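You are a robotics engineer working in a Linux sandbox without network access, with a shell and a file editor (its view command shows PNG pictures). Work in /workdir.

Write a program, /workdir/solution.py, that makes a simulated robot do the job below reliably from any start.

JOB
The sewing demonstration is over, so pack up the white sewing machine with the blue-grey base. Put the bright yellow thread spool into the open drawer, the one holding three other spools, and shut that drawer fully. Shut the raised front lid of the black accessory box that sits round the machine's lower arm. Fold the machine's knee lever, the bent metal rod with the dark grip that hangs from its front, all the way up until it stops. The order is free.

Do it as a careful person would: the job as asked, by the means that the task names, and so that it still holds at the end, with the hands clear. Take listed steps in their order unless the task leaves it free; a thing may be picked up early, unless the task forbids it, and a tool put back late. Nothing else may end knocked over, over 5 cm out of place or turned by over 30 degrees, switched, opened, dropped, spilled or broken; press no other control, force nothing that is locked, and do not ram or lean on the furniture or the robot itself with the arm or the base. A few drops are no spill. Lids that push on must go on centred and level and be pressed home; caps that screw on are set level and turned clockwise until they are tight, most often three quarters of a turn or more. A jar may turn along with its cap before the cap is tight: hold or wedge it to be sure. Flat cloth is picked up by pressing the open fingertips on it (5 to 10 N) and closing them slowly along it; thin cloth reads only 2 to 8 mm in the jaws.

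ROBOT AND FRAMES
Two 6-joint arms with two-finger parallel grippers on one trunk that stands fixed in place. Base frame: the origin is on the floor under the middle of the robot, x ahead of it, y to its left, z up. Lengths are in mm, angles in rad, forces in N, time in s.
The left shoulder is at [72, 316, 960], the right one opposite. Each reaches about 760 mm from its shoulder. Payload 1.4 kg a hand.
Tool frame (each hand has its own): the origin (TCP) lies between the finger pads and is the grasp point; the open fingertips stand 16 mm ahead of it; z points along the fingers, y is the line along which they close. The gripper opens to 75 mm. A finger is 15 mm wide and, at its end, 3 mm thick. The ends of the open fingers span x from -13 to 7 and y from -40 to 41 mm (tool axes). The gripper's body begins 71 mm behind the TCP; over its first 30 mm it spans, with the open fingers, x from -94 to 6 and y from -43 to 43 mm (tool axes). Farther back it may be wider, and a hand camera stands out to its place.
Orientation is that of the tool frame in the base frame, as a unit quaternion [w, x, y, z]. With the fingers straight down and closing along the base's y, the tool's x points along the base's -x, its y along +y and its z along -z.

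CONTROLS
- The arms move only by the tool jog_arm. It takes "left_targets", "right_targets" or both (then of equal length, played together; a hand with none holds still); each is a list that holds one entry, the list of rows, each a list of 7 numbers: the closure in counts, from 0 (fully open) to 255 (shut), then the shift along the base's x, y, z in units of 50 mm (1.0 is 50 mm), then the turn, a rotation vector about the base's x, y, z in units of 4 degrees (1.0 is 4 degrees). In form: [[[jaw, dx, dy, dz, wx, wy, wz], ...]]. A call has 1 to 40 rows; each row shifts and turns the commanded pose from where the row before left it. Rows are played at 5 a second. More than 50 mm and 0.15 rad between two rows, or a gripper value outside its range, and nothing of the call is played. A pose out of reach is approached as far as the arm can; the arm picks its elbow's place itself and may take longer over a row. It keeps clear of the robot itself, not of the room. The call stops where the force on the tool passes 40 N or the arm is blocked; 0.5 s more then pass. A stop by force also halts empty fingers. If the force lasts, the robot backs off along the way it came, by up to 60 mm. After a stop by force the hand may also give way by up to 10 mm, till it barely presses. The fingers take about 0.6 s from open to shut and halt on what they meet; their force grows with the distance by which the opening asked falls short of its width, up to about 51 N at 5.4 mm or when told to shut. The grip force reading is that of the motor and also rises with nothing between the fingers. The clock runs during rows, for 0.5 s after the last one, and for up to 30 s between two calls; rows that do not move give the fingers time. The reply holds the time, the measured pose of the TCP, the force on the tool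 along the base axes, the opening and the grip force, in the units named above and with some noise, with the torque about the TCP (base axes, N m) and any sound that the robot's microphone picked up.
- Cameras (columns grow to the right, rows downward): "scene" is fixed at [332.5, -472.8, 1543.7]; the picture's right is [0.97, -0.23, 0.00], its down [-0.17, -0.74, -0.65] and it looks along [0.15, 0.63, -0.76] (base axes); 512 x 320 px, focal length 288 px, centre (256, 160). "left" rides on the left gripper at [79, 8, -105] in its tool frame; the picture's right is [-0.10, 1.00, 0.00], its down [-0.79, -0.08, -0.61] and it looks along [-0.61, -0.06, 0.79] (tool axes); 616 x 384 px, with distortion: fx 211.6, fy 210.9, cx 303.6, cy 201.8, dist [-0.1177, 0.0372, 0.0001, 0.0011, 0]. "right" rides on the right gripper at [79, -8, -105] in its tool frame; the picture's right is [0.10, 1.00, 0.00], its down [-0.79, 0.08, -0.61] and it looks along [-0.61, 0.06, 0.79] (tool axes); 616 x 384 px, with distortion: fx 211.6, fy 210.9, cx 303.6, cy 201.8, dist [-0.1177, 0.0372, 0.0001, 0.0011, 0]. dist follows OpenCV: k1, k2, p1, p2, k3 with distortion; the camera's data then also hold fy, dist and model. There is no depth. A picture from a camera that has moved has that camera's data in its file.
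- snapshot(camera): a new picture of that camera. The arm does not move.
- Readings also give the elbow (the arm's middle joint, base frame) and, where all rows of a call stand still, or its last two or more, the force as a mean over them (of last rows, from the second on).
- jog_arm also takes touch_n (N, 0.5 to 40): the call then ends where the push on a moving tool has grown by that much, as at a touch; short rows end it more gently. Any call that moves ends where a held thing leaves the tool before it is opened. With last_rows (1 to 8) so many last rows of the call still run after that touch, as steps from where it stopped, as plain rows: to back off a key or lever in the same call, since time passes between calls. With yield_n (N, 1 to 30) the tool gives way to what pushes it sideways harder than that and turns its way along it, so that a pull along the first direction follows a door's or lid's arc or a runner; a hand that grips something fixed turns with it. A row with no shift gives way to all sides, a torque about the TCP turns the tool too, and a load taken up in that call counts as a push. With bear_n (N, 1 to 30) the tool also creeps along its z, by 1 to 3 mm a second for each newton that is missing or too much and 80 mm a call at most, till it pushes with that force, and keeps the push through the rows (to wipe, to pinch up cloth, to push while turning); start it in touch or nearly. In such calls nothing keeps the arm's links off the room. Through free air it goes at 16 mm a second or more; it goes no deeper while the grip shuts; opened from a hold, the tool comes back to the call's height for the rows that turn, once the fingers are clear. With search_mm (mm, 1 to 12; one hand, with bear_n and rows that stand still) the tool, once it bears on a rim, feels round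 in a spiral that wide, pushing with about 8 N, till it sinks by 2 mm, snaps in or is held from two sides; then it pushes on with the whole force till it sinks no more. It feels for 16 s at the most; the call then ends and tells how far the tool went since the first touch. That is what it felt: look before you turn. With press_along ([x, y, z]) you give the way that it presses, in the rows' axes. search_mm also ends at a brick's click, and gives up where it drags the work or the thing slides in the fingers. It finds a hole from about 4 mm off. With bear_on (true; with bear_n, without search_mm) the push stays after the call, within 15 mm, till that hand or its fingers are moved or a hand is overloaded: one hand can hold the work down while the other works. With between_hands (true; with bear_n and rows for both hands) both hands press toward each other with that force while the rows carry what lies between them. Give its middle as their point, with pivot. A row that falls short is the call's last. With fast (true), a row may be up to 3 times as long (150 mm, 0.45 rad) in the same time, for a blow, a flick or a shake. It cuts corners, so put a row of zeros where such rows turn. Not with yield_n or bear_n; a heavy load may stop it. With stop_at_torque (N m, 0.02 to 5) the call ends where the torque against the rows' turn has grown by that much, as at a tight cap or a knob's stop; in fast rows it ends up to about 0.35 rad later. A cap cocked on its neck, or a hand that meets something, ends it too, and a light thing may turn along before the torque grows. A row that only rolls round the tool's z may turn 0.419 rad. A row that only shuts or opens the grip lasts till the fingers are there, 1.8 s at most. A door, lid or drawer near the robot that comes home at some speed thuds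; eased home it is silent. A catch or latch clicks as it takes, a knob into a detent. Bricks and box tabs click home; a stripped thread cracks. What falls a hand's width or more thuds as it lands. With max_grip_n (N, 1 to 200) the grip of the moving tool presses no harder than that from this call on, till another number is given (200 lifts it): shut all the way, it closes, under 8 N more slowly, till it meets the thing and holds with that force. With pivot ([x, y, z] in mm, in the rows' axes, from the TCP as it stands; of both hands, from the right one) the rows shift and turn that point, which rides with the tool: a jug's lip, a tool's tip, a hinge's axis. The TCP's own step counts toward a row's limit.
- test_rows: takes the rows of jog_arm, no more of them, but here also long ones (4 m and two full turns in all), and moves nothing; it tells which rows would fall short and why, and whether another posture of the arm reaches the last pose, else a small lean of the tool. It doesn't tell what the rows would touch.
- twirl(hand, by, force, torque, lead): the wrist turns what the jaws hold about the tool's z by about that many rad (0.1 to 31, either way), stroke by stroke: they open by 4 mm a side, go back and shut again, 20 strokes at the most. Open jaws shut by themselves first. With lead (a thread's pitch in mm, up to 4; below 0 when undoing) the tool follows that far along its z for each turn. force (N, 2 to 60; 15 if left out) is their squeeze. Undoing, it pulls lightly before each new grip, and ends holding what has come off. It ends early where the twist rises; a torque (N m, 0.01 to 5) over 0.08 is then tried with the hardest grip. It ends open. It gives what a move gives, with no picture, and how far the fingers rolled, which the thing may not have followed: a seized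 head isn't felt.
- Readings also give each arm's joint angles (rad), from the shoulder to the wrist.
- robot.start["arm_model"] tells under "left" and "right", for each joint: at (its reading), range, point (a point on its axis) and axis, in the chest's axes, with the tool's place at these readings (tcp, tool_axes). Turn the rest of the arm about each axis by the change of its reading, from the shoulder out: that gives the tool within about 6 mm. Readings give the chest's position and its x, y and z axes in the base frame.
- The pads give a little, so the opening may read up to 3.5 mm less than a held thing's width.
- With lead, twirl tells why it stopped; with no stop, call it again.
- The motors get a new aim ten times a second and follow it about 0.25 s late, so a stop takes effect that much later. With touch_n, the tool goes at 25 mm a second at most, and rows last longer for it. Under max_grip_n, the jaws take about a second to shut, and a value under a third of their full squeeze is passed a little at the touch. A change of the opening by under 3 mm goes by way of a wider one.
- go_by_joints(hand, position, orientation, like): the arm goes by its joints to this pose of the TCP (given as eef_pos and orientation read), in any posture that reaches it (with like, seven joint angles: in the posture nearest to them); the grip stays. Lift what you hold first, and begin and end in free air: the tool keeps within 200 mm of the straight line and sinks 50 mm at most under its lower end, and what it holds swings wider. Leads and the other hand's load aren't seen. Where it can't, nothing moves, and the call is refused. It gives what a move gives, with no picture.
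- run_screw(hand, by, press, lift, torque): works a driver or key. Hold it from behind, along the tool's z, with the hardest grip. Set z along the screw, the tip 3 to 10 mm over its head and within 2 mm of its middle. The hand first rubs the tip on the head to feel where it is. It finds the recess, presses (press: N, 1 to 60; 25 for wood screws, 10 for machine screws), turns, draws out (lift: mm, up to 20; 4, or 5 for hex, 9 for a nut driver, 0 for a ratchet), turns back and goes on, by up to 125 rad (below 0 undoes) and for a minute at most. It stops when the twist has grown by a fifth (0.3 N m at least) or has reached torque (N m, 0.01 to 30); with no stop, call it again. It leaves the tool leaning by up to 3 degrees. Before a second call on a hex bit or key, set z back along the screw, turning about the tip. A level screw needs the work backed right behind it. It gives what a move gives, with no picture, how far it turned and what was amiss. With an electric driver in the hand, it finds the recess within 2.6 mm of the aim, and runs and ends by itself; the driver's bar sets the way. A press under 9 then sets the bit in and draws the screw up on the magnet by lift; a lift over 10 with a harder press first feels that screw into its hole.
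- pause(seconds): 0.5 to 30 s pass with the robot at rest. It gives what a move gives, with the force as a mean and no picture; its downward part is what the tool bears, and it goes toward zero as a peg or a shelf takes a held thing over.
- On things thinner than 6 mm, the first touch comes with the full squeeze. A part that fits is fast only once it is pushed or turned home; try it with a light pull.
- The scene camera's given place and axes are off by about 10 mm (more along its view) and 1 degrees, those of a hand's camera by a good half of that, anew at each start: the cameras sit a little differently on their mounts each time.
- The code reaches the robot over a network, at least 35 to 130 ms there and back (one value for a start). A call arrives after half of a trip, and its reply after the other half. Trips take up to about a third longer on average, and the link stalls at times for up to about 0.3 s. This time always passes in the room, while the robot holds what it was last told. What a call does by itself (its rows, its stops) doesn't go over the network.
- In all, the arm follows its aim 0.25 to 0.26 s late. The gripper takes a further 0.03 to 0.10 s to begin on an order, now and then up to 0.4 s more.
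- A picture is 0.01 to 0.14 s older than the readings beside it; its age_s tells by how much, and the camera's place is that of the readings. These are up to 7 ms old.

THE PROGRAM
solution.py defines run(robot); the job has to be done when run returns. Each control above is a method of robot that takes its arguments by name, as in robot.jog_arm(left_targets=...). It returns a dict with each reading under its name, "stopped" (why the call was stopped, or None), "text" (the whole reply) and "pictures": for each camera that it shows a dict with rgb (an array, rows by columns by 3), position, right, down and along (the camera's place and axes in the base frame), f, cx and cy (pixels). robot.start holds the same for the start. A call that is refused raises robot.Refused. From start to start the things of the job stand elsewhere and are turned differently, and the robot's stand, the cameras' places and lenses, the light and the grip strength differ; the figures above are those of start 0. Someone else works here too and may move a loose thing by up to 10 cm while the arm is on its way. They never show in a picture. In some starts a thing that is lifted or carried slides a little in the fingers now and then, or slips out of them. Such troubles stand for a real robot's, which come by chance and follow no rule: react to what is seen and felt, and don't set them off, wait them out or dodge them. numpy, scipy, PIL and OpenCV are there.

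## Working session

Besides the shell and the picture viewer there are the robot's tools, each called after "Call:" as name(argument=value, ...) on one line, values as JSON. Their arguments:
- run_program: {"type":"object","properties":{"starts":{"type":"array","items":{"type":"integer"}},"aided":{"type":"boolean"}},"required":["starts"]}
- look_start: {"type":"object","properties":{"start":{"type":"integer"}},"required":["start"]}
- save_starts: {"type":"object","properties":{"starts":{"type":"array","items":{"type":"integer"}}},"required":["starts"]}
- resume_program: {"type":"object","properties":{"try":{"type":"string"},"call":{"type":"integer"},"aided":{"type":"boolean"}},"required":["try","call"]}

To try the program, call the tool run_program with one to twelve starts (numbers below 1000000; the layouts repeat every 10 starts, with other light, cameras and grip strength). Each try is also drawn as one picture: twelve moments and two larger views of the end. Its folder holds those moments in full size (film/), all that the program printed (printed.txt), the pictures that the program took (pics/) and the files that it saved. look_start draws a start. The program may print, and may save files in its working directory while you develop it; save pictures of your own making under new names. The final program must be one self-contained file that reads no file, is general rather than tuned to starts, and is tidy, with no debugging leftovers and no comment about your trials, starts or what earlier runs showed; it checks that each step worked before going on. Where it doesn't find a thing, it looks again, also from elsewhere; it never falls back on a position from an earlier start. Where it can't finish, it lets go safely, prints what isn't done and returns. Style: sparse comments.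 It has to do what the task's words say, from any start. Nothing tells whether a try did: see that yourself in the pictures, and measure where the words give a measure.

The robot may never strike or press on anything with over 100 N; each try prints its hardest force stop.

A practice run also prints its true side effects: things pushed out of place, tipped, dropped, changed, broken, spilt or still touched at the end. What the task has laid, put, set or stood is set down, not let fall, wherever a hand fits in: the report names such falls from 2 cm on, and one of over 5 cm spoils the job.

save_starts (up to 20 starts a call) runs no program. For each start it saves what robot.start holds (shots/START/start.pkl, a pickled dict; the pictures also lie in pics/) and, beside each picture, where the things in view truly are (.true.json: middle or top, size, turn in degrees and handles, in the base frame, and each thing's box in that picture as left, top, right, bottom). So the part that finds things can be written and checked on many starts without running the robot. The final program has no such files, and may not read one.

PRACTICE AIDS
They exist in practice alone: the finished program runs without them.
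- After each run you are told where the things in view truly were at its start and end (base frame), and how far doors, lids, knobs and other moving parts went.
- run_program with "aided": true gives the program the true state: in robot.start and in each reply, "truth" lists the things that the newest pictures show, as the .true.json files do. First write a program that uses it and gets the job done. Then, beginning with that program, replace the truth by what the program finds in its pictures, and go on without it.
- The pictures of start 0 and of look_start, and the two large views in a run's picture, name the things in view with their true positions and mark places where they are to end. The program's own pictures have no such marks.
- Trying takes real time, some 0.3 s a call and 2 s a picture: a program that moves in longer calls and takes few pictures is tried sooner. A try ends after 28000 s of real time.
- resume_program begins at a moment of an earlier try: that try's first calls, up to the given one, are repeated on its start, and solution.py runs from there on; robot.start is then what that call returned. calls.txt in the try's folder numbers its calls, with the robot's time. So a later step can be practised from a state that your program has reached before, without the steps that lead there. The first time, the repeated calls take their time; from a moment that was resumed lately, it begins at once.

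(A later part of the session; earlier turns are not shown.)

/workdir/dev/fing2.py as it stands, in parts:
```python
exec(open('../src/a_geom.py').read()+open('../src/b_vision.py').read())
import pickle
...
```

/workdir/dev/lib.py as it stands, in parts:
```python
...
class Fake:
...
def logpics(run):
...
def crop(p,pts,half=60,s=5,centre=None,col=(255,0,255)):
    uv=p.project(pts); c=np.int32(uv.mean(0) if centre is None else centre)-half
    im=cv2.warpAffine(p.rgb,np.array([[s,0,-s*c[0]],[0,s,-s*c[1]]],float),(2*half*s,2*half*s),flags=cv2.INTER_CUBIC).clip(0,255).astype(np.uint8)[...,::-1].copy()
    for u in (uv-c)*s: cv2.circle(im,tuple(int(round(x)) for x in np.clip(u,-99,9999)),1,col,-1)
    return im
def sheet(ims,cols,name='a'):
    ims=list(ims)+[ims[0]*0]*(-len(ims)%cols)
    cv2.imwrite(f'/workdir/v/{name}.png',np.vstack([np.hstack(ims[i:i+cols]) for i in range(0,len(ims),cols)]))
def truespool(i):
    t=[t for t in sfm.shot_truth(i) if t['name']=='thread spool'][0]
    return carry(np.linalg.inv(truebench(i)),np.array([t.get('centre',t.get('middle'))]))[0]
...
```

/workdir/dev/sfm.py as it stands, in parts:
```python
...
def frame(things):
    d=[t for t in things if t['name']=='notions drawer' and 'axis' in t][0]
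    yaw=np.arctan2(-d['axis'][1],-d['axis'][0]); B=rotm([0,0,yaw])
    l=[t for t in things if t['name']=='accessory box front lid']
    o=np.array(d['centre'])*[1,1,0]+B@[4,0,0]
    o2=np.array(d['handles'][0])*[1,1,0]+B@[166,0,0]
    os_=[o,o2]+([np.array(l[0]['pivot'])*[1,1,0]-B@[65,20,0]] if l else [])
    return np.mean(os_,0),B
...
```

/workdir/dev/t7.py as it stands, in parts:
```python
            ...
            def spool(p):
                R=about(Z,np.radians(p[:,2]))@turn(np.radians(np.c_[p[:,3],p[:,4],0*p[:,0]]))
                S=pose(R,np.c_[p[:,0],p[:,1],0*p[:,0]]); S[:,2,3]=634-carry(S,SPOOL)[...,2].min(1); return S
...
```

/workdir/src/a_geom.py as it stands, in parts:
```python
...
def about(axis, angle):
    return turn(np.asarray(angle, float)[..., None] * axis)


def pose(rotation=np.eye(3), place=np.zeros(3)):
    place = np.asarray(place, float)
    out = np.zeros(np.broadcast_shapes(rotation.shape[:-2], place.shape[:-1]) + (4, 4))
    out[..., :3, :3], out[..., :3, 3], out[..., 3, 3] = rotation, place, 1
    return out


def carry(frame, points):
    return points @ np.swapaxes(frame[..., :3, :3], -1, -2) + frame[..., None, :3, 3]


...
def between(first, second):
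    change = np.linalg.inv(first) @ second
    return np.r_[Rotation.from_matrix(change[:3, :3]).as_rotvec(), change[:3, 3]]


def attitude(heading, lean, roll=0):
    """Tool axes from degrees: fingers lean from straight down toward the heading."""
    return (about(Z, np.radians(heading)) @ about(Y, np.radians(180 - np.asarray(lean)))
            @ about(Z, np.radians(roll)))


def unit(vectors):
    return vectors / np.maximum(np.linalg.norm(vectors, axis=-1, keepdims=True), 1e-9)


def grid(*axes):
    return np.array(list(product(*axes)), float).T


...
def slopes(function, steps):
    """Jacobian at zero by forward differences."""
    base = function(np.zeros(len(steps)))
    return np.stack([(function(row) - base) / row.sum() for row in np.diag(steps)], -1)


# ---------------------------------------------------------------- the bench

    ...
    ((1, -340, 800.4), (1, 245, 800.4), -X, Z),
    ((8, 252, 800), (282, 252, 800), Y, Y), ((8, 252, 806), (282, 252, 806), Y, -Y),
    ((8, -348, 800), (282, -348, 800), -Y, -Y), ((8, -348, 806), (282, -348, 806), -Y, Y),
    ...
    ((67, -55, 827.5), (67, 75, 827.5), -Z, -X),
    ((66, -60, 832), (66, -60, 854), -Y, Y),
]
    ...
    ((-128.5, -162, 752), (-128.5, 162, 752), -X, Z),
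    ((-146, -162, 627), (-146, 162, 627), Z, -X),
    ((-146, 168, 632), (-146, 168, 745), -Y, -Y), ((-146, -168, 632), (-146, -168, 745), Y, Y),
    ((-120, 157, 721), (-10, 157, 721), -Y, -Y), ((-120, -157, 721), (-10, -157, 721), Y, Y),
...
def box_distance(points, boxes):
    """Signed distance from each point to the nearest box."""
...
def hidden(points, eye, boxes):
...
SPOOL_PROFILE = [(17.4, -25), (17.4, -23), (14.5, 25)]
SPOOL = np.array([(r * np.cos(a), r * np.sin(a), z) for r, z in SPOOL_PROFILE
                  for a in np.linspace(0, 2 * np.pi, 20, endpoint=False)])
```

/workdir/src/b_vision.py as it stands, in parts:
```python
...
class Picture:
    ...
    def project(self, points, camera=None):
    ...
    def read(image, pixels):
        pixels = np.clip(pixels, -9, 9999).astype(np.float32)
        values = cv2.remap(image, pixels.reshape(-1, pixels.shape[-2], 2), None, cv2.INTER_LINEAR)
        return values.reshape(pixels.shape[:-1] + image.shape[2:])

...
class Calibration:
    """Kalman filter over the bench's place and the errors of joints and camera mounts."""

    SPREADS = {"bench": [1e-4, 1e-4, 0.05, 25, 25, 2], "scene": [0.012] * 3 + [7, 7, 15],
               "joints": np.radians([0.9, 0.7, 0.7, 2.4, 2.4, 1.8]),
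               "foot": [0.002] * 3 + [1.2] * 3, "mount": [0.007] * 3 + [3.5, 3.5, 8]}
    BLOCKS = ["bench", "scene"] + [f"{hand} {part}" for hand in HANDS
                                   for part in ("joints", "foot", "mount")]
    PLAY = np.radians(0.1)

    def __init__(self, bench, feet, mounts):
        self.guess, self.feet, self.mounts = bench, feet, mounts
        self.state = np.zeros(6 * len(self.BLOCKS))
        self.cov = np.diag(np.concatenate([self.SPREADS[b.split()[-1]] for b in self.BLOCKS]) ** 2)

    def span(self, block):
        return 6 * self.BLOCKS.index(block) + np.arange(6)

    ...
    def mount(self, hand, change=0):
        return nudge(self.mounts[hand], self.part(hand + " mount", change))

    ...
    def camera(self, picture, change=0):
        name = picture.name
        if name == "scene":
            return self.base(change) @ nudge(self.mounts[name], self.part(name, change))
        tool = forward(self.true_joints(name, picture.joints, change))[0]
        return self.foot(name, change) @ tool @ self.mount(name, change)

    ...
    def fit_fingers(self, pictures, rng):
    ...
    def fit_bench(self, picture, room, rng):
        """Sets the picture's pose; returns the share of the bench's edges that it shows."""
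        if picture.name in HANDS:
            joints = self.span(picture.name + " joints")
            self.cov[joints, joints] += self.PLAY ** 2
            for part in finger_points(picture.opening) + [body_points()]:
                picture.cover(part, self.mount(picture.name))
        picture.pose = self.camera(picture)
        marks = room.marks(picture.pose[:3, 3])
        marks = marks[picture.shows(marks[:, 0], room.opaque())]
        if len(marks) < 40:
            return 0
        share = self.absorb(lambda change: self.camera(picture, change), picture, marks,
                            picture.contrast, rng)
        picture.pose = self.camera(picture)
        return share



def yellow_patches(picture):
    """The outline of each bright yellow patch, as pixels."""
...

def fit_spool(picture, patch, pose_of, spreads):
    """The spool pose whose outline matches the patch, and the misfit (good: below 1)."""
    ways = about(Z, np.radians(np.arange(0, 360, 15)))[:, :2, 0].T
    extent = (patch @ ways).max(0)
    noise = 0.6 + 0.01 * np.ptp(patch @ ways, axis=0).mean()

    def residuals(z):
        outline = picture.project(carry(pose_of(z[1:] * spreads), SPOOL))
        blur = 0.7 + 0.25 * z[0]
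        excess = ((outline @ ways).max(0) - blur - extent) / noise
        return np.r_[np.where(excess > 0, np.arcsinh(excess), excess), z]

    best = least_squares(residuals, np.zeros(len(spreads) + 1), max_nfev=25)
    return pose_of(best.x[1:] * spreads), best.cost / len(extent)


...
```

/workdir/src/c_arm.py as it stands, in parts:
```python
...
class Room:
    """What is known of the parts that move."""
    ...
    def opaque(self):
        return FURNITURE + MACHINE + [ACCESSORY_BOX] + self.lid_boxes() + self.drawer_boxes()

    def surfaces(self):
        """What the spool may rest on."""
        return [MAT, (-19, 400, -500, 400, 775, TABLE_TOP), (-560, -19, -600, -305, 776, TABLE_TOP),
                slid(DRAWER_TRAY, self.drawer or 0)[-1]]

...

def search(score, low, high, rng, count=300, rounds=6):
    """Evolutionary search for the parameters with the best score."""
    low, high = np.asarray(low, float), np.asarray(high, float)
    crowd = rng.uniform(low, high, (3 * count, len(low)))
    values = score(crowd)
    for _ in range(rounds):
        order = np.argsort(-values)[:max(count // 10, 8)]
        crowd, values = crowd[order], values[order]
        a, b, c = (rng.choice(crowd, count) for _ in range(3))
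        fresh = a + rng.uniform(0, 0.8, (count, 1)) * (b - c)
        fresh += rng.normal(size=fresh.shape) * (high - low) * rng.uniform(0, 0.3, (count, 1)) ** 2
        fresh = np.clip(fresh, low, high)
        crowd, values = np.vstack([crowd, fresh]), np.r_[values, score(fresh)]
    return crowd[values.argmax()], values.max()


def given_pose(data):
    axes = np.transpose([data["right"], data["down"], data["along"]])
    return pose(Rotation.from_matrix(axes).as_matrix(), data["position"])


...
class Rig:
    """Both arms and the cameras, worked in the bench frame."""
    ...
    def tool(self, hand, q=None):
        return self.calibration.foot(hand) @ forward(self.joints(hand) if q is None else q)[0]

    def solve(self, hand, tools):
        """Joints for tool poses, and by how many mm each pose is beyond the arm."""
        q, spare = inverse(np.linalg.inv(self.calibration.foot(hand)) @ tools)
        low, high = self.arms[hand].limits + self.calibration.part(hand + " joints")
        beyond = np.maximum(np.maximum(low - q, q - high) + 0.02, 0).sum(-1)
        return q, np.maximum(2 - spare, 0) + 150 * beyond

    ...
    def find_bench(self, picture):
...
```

```bash
cd /workdir && python3 - <<'E'
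s=open('src/c_arm.py').read()
i=s.index('def search('); j=s.index('def given_pose')
srch=s[i:j]; s=s[:i]+s[j:]
open('src/c_arm.py','w').write(s)
s=open('src/a_geom.py').read()
s=s.replace('# ---------------------------------------------------------------- the bench',srch+'# ---------------------------------------------------------------- the bench')
s=s.replace('((66, -60, 832), (66, -60, 854), -Y, Y)','((67, -59, 832), (67, -59, 854), -Y, Y)').replace('((8, 252, 806), (282, 252, 806), Y, -Y)','((8, 253, 807), (282, 253, 807), Y, -Y)')
s=s.replace('(-146, -168, 632), (-146, -168, 745)','(-146, -167, 632), (-146, -167, 745)').replace('(-146, -162, 627), (-146, 162, 627)','(-146, -162, 628), (-146, 162, 628)')
open('src/a_geom.py','w').write(s)

s=open('src/b_vision.py').read()
i=s.index('def fit_spool(')
s=s[:i]+'''def spool_marks(eye):
    """Marks on the spool's visible edges, with the eye and the marks in the spool's frame."""
    ways = about(Z, np.radians(np.arange(0, 360, 12)))[:, :, 0]
    marks = []
    for radius, height in SPOOL_PROFILE[0::2]:
        rim = radius * ways + height * Z
        seen = (((eye - rim) * ways).sum(1) > 0) | (eye[2] / height > 1)
        marks.append(np.stack([rim, rim + np.cross(Z, ways), 1.1 * rim], 1)[seen])
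    for side, (height, radius) in product((-1, 1), np.linspace((-20, 16.6), (20, 14.1), 14)):
        way = about(Z, side * np.arccos(min(radius / np.hypot(*eye[:2]), 1))) @ unit(eye * [1, 1, 0])
        marks.append(radius * way + height * Z + np.array([[0 * Z, Z, way]]))
    return np.vstack(marks)


def outline_misfit(picture, patch, spools):
    """By how much the patch falls short of the spool's thread or goes beyond the whole spool."""
    ways = about(Z, np.radians(np.arange(0, 360, 15)))[:, :2, 0].T
    extent = (patch @ ways).max(0) + 0.7
    points = carry(spools, SPOOL)
    sides = carry(spools, SPOOL * [1, 1, 0]) - spools[..., None, :3, 3]
    facing = (unit(sides) * unit(picture.pose[:3, 3] - points)).sum(-1, keepdims=True) > 0.1
    whole = (picture.project(points) @ ways).max(-2)
    thread = np.where(facing, carry(spools, SPOOL * [1, 1, 0.9]), spools[..., None, :3, 3])
    thread = (picture.project(thread) @ ways).max(-2)
    miss = np.clip(extent, thread, whole) - extent + 0.15 * ((whole + thread) / 2 - extent)
    miss /= 0.6 + 0.01 * np.ptp(patch @ ways, axis=0).mean()
    return np.where(miss > 0, np.arcsinh(miss), miss)


def fit_outline(picture, patch, pose_of, count):
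    best = least_squares(lambda z: np.r_[outline_misfit(picture, patch, pose_of(z)), z],
                         np.zeros(count), max_nfev=25)
    return best.cost, best.x


def fit_rims(picture, patch, pose_of, rough, rng):
    """Sharpen a fit of the spool on its edges."""
    marks = spool_marks(np.linalg.solve(pose_of(rough), picture.pose[:, 3])[:3])
    normals = picture.normals(carry(pose_of(rough), marks))
    gradients = np.gradient(cv2.GaussianBlur(np.sqrt(picture.rgb + 20), (0, 0), 0.7), axis=(1, 0))
    motion = slopes(lambda z: picture.project(carry(pose_of(rough + z), SPOOL)).ravel(), [0.01] * len(rough))
    leeway = 0.5 + 0.04 * np.ptp(patch, axis=0).mean()
    shape = np.linalg.cholesky(np.linalg.inv(np.eye(len(rough)) / 4 + motion.T @ motion / len(motion) / leeway ** 2))

    def score(steps):
        z = rough + steps @ shape.T
        pixels = picture.project(carry(pose_of(z), marks[:, 0]))
        across = sum(picture.read(gradient, pixels) * normals[:, k, None] for k, gradient in enumerate(gradients))
        strength = np.log(np.linalg.norm(across, axis=-1) + 0.3).sum(1)
        return strength - 0.5 * (z ** 2).sum(1) - 0.1 * (outline_misfit(picture, patch, pose_of(z)) ** 2).sum(1)

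    return pose_of(rough + shape @ search(score, -np.ones(len(rough)), np.ones(len(rough)), rng, 120)[0])


def resting_spool(picture, room, rng):
    """The pose of the spool, standing or lying on something, if the picture shows it."""
    postures = [(np.eye(3), 0), (about(X, np.pi), 15)]
    postures += [(attitude(yaw, 86.5), 15) for yaw in range(0, 360, 60)]
    eye, solid, found = picture.pose[:3, 3], room.opaque(), []
    for patch, (x0, x1, y0, y1, _, top) in product(yellow_patches(picture), room.surfaces()):
        places = grid(np.arange(x0, x1, 8), np.arange(y0, y1, 8), [top + 21]).T
        size = np.ptp(patch, axis=0).mean()
        expected = 45 * picture.focal[0] / np.linalg.norm(places - eye, axis=1)
        mismatch = np.linalg.norm(picture.project(places) - patch.mean(0), axis=1) / size
        mismatch += 0.5 * abs(np.log(size / expected))
        for axes, doubt in postures if mismatch.min() < 0.6 else []:
            place = np.r_[places[mismatch.argmin(), :2], top - (SPOOL @ axes[2]).min()]

            def pose_of(z, axes=axes, place=place):
                return pose(about(Z, z[..., 3]) @ axes, place + z[..., :3] * [60, 60, 2.5])

            cost, rough = fit_outline(picture, patch, pose_of, 4)
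            foot = np.array([[*pose_of(rough)[:2, 3], top + 2]])
            if (box_distance(foot, [(x0, x1, y0, y1, 0, top)]) < 5 and box_distance(foot, solid) > -2
                    and not hidden(carry(pose_of(rough), SPOOL), eye, solid).all()):
                found.append((cost + doubt, patch, pose_of, rough))
    cost, *fit = min(found, key=lambda entry: entry[0], default=[np.inf])
    picture.misfit = cost  #DEV
    return fit_rims(picture, *fit, rng) if cost < 60 else None


def held_spool(picture, tool, load, rng):
    """The spool's pose in the tool frame, if the picture shows it between the fingers."""
    def pose_of(z):
        return tool @ pose(about(Y, 0.12 * z[..., 3]), z[..., :3] * [3, 1, 3]) @ load

    fits = [(*fit_outline(picture, patch, pose_of, 4), patch) for patch in yellow_patches(picture)]
    cost, rough, patch = min(fits, key=lambda fit: fit[0], default=[np.inf] * 3)
    picture.misfit = cost  #DEV
    return np.linalg.solve(tool, fit_rims(picture, patch, pose_of, rough, rng)) if cost < 90 else None
'''
s=s.replace('''            self.cov[joints, joints] += self.PLAY ** 2
''','''            moved = picture.joints - self.postures.get(picture.name, picture.joints)
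            self.cov[joints, joints] += self.PLAY ** 2 + (self.WANDER * moved) ** 2
            self.postures[picture.name] = picture.joints
''').replace('''    PLAY = np.radians(0.1)
''','''    PLAY, WANDER = np.radians(0.1), 0.006   # change of a joint's error: per look, per rad moved
''').replace('''        self.state = np.zeros(6 * len(self.BLOCKS))
''','''        self.state, self.postures = np.zeros(6 * len(self.BLOCKS)), {}
''')
open('src/b_vision.py','w').write(s)
E
cat >> dev/lib.py <<'E'
def refit(run):
    """Replay the calibration on a run's pictures with the present code."""
    st,log=pickle.load(open(run+'/log.pkl','rb')); rig=Rig(Fake(st)); rig.find_bench(Picture('scene',st['pictures']['scene'])); P=logpics(run); done=set()
    for k,p in enumerate(P):
        if k<3: continue
        if p.name!='scene' and p.name not in done: done.add(p.name); rig.calibration.fit_fingers(P[k:k+4],rig.rng)
        room=Room(); vars(room).update(p.d['room']); p.room=room; p.d['before']=rig.calibration.camera(p)
        p.share=rig.calibration.fit_bench(p,room,rig.rng)
        if p.name!='scene': p.tool=p.pose@np.linalg.inv(rig.calibration.mount(p.name))
    return P
E
cat > dev/t9.py <<'E'
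exec(open('/workdir/dev/lib.py').read())
rng=np.random.default_rng(0); ims=[]
for r,i,n in(('runs/006_start0',0,99),('runs/006_start5',5,99),('runs/007_start5',5,12),('runs/007_start0',0,12)):
    c=truespool(i); P=refit(r)
    for k,p in list(enumerate(P))[3:n]:
        t=time.time(); s=resting_spool(p,Room(),rng); t=time.time()-t; m=p.misfit; eye=p.pose[:3,3]
        if s is not None:
            print(k,p.name,round(p.share,2),eye.round(),eye-p.d['before'][:3,3],round(m),s[:3,3]-c,round(s[2,2],1),round(t,2))
            if n==12 and k>9: ims.append(crop(p,carry(s,spool_marks(np.linalg.solve(s,p.pose[:,3])[:3])[:,0]),65,3))
load=np.linalg.inv(P[11].tool)@s; load[1,3]=0
for k in range(12,20):
    p=P[k]; l=held_spool(p,p.tool,load,rng); print(k,round(p.misfit),between(np.eye(4),l@np.linalg.inv(load))*[57,57,57,1,1,1]); s=p.tool@l
    if k in(12,13,18,19): ims.append(crop(p,carry(s,spool_marks(np.linalg.solve(s,p.pose[:,3])[:3])[:,0]),65,3))
sheet(ims,4)
E
python3 dev/t9.py
```

```text
3 left 0.99 [-318.  154. 1046.] [-13.3  -4.    3.1] 8 [-4.5 -0.2  2.7] 1.0 0.28
5 left 0.94 [-343.   24.  951.] [ 0.5  0.7 -2.2] 7 [-2.5 -1.5  0.7] 1.0 0.28
6 left 0.98 [-185.   79. 1009.] [0.6 0.1 2.6] 4 [-2.7 -1.   2.3] 1.0 0.3
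7 left 0.96 [-120.  257.  870.] [-0.1  1.   0.2] 0 [-3.5  1.   1.9] 1.0 0.38
10 right 0.89 [-299. -177. 1022.] [ -1.6 -10.1   3.2] 2 [ 2.1  2.7 -2.2] 1.0 0.24
11 right 0.93 [-228.  -56. 1034.] [-0.1  0.4 -1. ] 4 [ 0.9  0.  -0.4] 1.0 0.24
12 right 0.91 [-324.  -49.  920.] [ 0.2  0.6 -0.2] 2 [-1.3  0.2  0.4] 1.0 0.34
14 right 0.68 [-158.   36.  847.] [-2.8  1.7 -1.6] 1 [-0.8 -0.4  0.6] 1.0 0.36
3 left 0.92 [-352.  207.  999.] [-7.6 -1.8  3.2] 3 [ 0.1 -0.1 -0.1] 1.0 0.3
6 left 0.87 [-310.  199.  908.] [-0.1  0.7  0.2] 1 [ 1.4  0.4 -0. ] 1.0 0.35
7 left 0.77 [-152.  246.  837.] [-0.1  1.   1.8] 0 [-0.7 -1.5  0.4] 1.0 0.42
10 right 0.81 [-278. -175. 1024.] [ 9.3 -4.1  6.1] 0 [ 0.5  0.2 -0.3] 1.0 0.26
11 right 0.88 [-203.  -51. 1047.] [ 1.6 -0.8  0.6] 3 [-0.7 -1.5  1.5] 1.0 0.29
12 right 0.9 [-311.  -47.  919.] [ 0.5  2.  -1. ] 1 [ 3.5  4.7 -1.5] 1.0 0.33
13 right 0.81 [-194. -168.  945.] [0.4 0.4 1.3] 12 [ 32.8  38.  -10.6] 1.0 0.31
14 right 0.67 [-147.   18.  848.] [-1.6 -0.4 -1. ] 1 [ 1.8  1.9 -0.3] 1.0 0.37
3 scene 0.91 [-273. -373. 1647.] [-0.1 -4.2 -1.2] 2 [ 0.1 -1.2 -0.1] 1.0 0.39
4 right 0.83 [-283. -192. 1062.] [ 4.8 -1.7  5.8] 4 [ 0.7  1.3 -0.5] 1.0 0.24
5 right 0.93 [-210.  -49. 1084.] [ 1.6 -0.   1.3] 2 [ 0.3 -1.1  0.6] 1.0 0.24
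6 right 0.91 [-322.  -50.  954.] [ 0.1  2.8 -1.2] 2 [-2.1 -0.5  0.7] 1.0 0.31
7 right 0.84 [-210. -182. 1008.] [ 0.2 -0.   1. ] 0 [-1.6 -2.4  2. ] 1.0 0.24
8 right 0.71 [-121.  145.  810.] [-1.5  0.3 -0.4] 1 [2.3 1.8 0.4] 1.0 0.33
9 right 0 [-119.  160.  801.] [0. 0. 0.] 1 [3.  1.5 2.5] 1.0 0.33
10 right 0 [-107.  151.  798.] [0. 0. 0.] 1 [8.2 1.8 4.1] 1.0 0.35
11 right 0 [-75. 165. 792.] [0. 0. 0.] 10 [ 6.2 -0.1  4.8] 1.0 0.37
3 scene 0.98 [-618. -345. 1542.] [-0.9  0.1 -1.4] 12 [ 0.3 -0.2 -0.1] 1.0 0.23
4 left 0.98 [-317.  157. 1061.] [-12.1  -4.    3.5] 5 [-2.  -0.3  1.5] 1.0 0.25
6 left 0.96 [-342.   29.  966.] [ 0.9  1.4 -3.2] 4 [-2.7 -1.3  1. ] 1.0 0.28
7 left 0.98 [-184.   79. 1022.] [1.3 0.4 2.5] 5 [-1.4 -0.7  1.6] 1.0 0.3
8 left 0.94 [-67. 253. 963.] [ 0.7 -0.6  1.5] 3 [-1.6 -0.5  3.9] 1.0 0.61
9 left 0.96 [-81. 240. 963.] [-0.2  2.1  0.5] 4 [-1.9  0.7  3.8] 1.0 0.36
10 left 0.95 [-72. 234. 933.] [0.3 0.5 0. ] 4 [-1.4  0.5  3.2] 1.0 0.41
11 left 0.93 [-60. 224. 903.] [ 0.3  0.6 -0.1] 0 [-0.8 -0.5  2.3] 1.0 0.4
12 13 [ 0.   0.4  0.   5.4 -0.6 -5.8]
13 3 [ 0.   0.1  0.   2.7 -1.3 -0.1]
14 3 [ 0.  -1.1  0.   5.1 -0.6 -4.1]
15 6 [ 0.   0.1  0.   3.9 -0.1 -1.8]
16 3 [ 0.  -0.5 -0.   4.5  0.4 -3. ]
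17 2 [ 0.  -4.   0.   6.1 -0.2 -4.3]
18 7 [ 0.   9.4 -0.   5.8 -0.4  0.5]
19 5 [ 0.   2.3 -0.   3.3  1.  -2. ]
```

View /workdir/v/a.png

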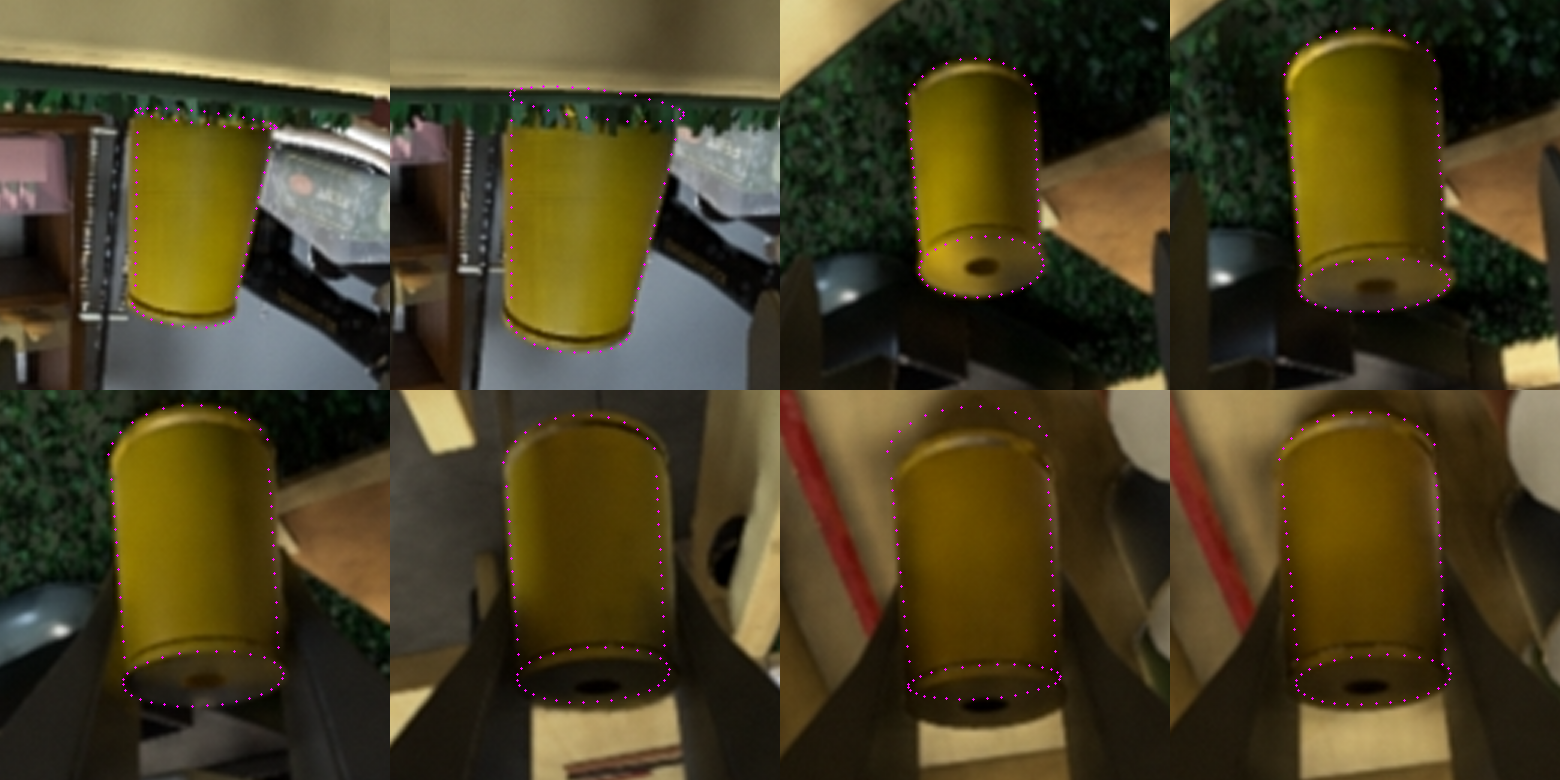

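```bash
cd /workdir && cat > dev/t12.py <<'E'
exec(open('/workdir/dev/lib.py').read())
rng=np.random.default_rng(0); D=[]
for r,i,ks in(('runs/006_start0',0,(6,7,14)),('runs/006_start5',5,(7,14)),('runs/007_start5',5,(8,)),('runs/007_start0',0,(8,9,10,11))):
    P=refit(r); D+=[(P[k],truespool(i)) for k in ks]
src=open('/workdir/src/b_vision.py').read(); src=src[src.index('def spool_marks'):]
for tone in('np.sqrt(picture.rgb + 20)','picture.rgb / 20'):
  for rb,tb,tt,rt in((17.4,16.6,14.1,14.5),(17.5,16.8,14.5,14.8),(17.5,17,14.8,15)):
    exec(src.replace('np.sqrt(picture.rgb + 20)',tone).replace('16.6',str(tb)).replace('14.1',str(tt))); SPOOL_PROFILE=[(rb,-25),(rb,-23),(rt,25)]
    e=[]
    for p,c in D:
        s=resting_spool(p,Room(),rng); e.append((s[:3,3]-c)@unit(c-p.pose[:3,3]))
    load=np.linalg.inv(P[11].tool)@pose(place=c); load[1,3]=0
    h=np.array([between(np.eye(4),held_spool(P[k],P[k].tool,load,rng)@np.linalg.inv(load))[[1,3,5]]*[57,1,1] for k in range(12,17)])
    print(tone[:5],tt,np.array(e),h.mean(0),h.std(0))
E
python3 dev/t12.py
```

```text
np.sq 14.1 [-3.3 -3.9 -0.7 -0.7  3.1  2.9 -2.6 -3.7 -2.9 -1.4] [ 1.5  2.5 -3.2] [1.1 1.4 2.9]
np.sq 14.5 [-3.  -2.9  0.9  1.3  4.   4.1 -1.5 -2.6 -1.8 -2. ] [ 2.2  2.  -2.5] [0.8 1.5 3. ]
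np.sq 14.8 [-1.2 -2.3  2.1  1.   5.6  4.3 -0.4 -1.6 -1.5 -1.3] [ 2.6  1.7 -2.1] [0.7 1.4 2.9]
pictu 14.1 [-4.  -3.2 -1.4 -1.2  0.9  1.8 -2.3 -3.1 -2.4 -1.7] [ 0.7  2.8 -3.4] [2.  1.6 2.9]
pictu 14.5 [-2.  -1.8  0.3 -0.7  3.3  3.4 -0.9 -1.7 -1.7 -1.4] [ 2.   2.1 -2.7] [0.9 1.5 3.1]
pictu 14.8 [-1.6 -1.   1.9 -0.6  5.1  4.1  0.4 -1.4 -0.9 -1. ] [ 0.9  2.6 -3. ] [2.  1.7 2.9]
```

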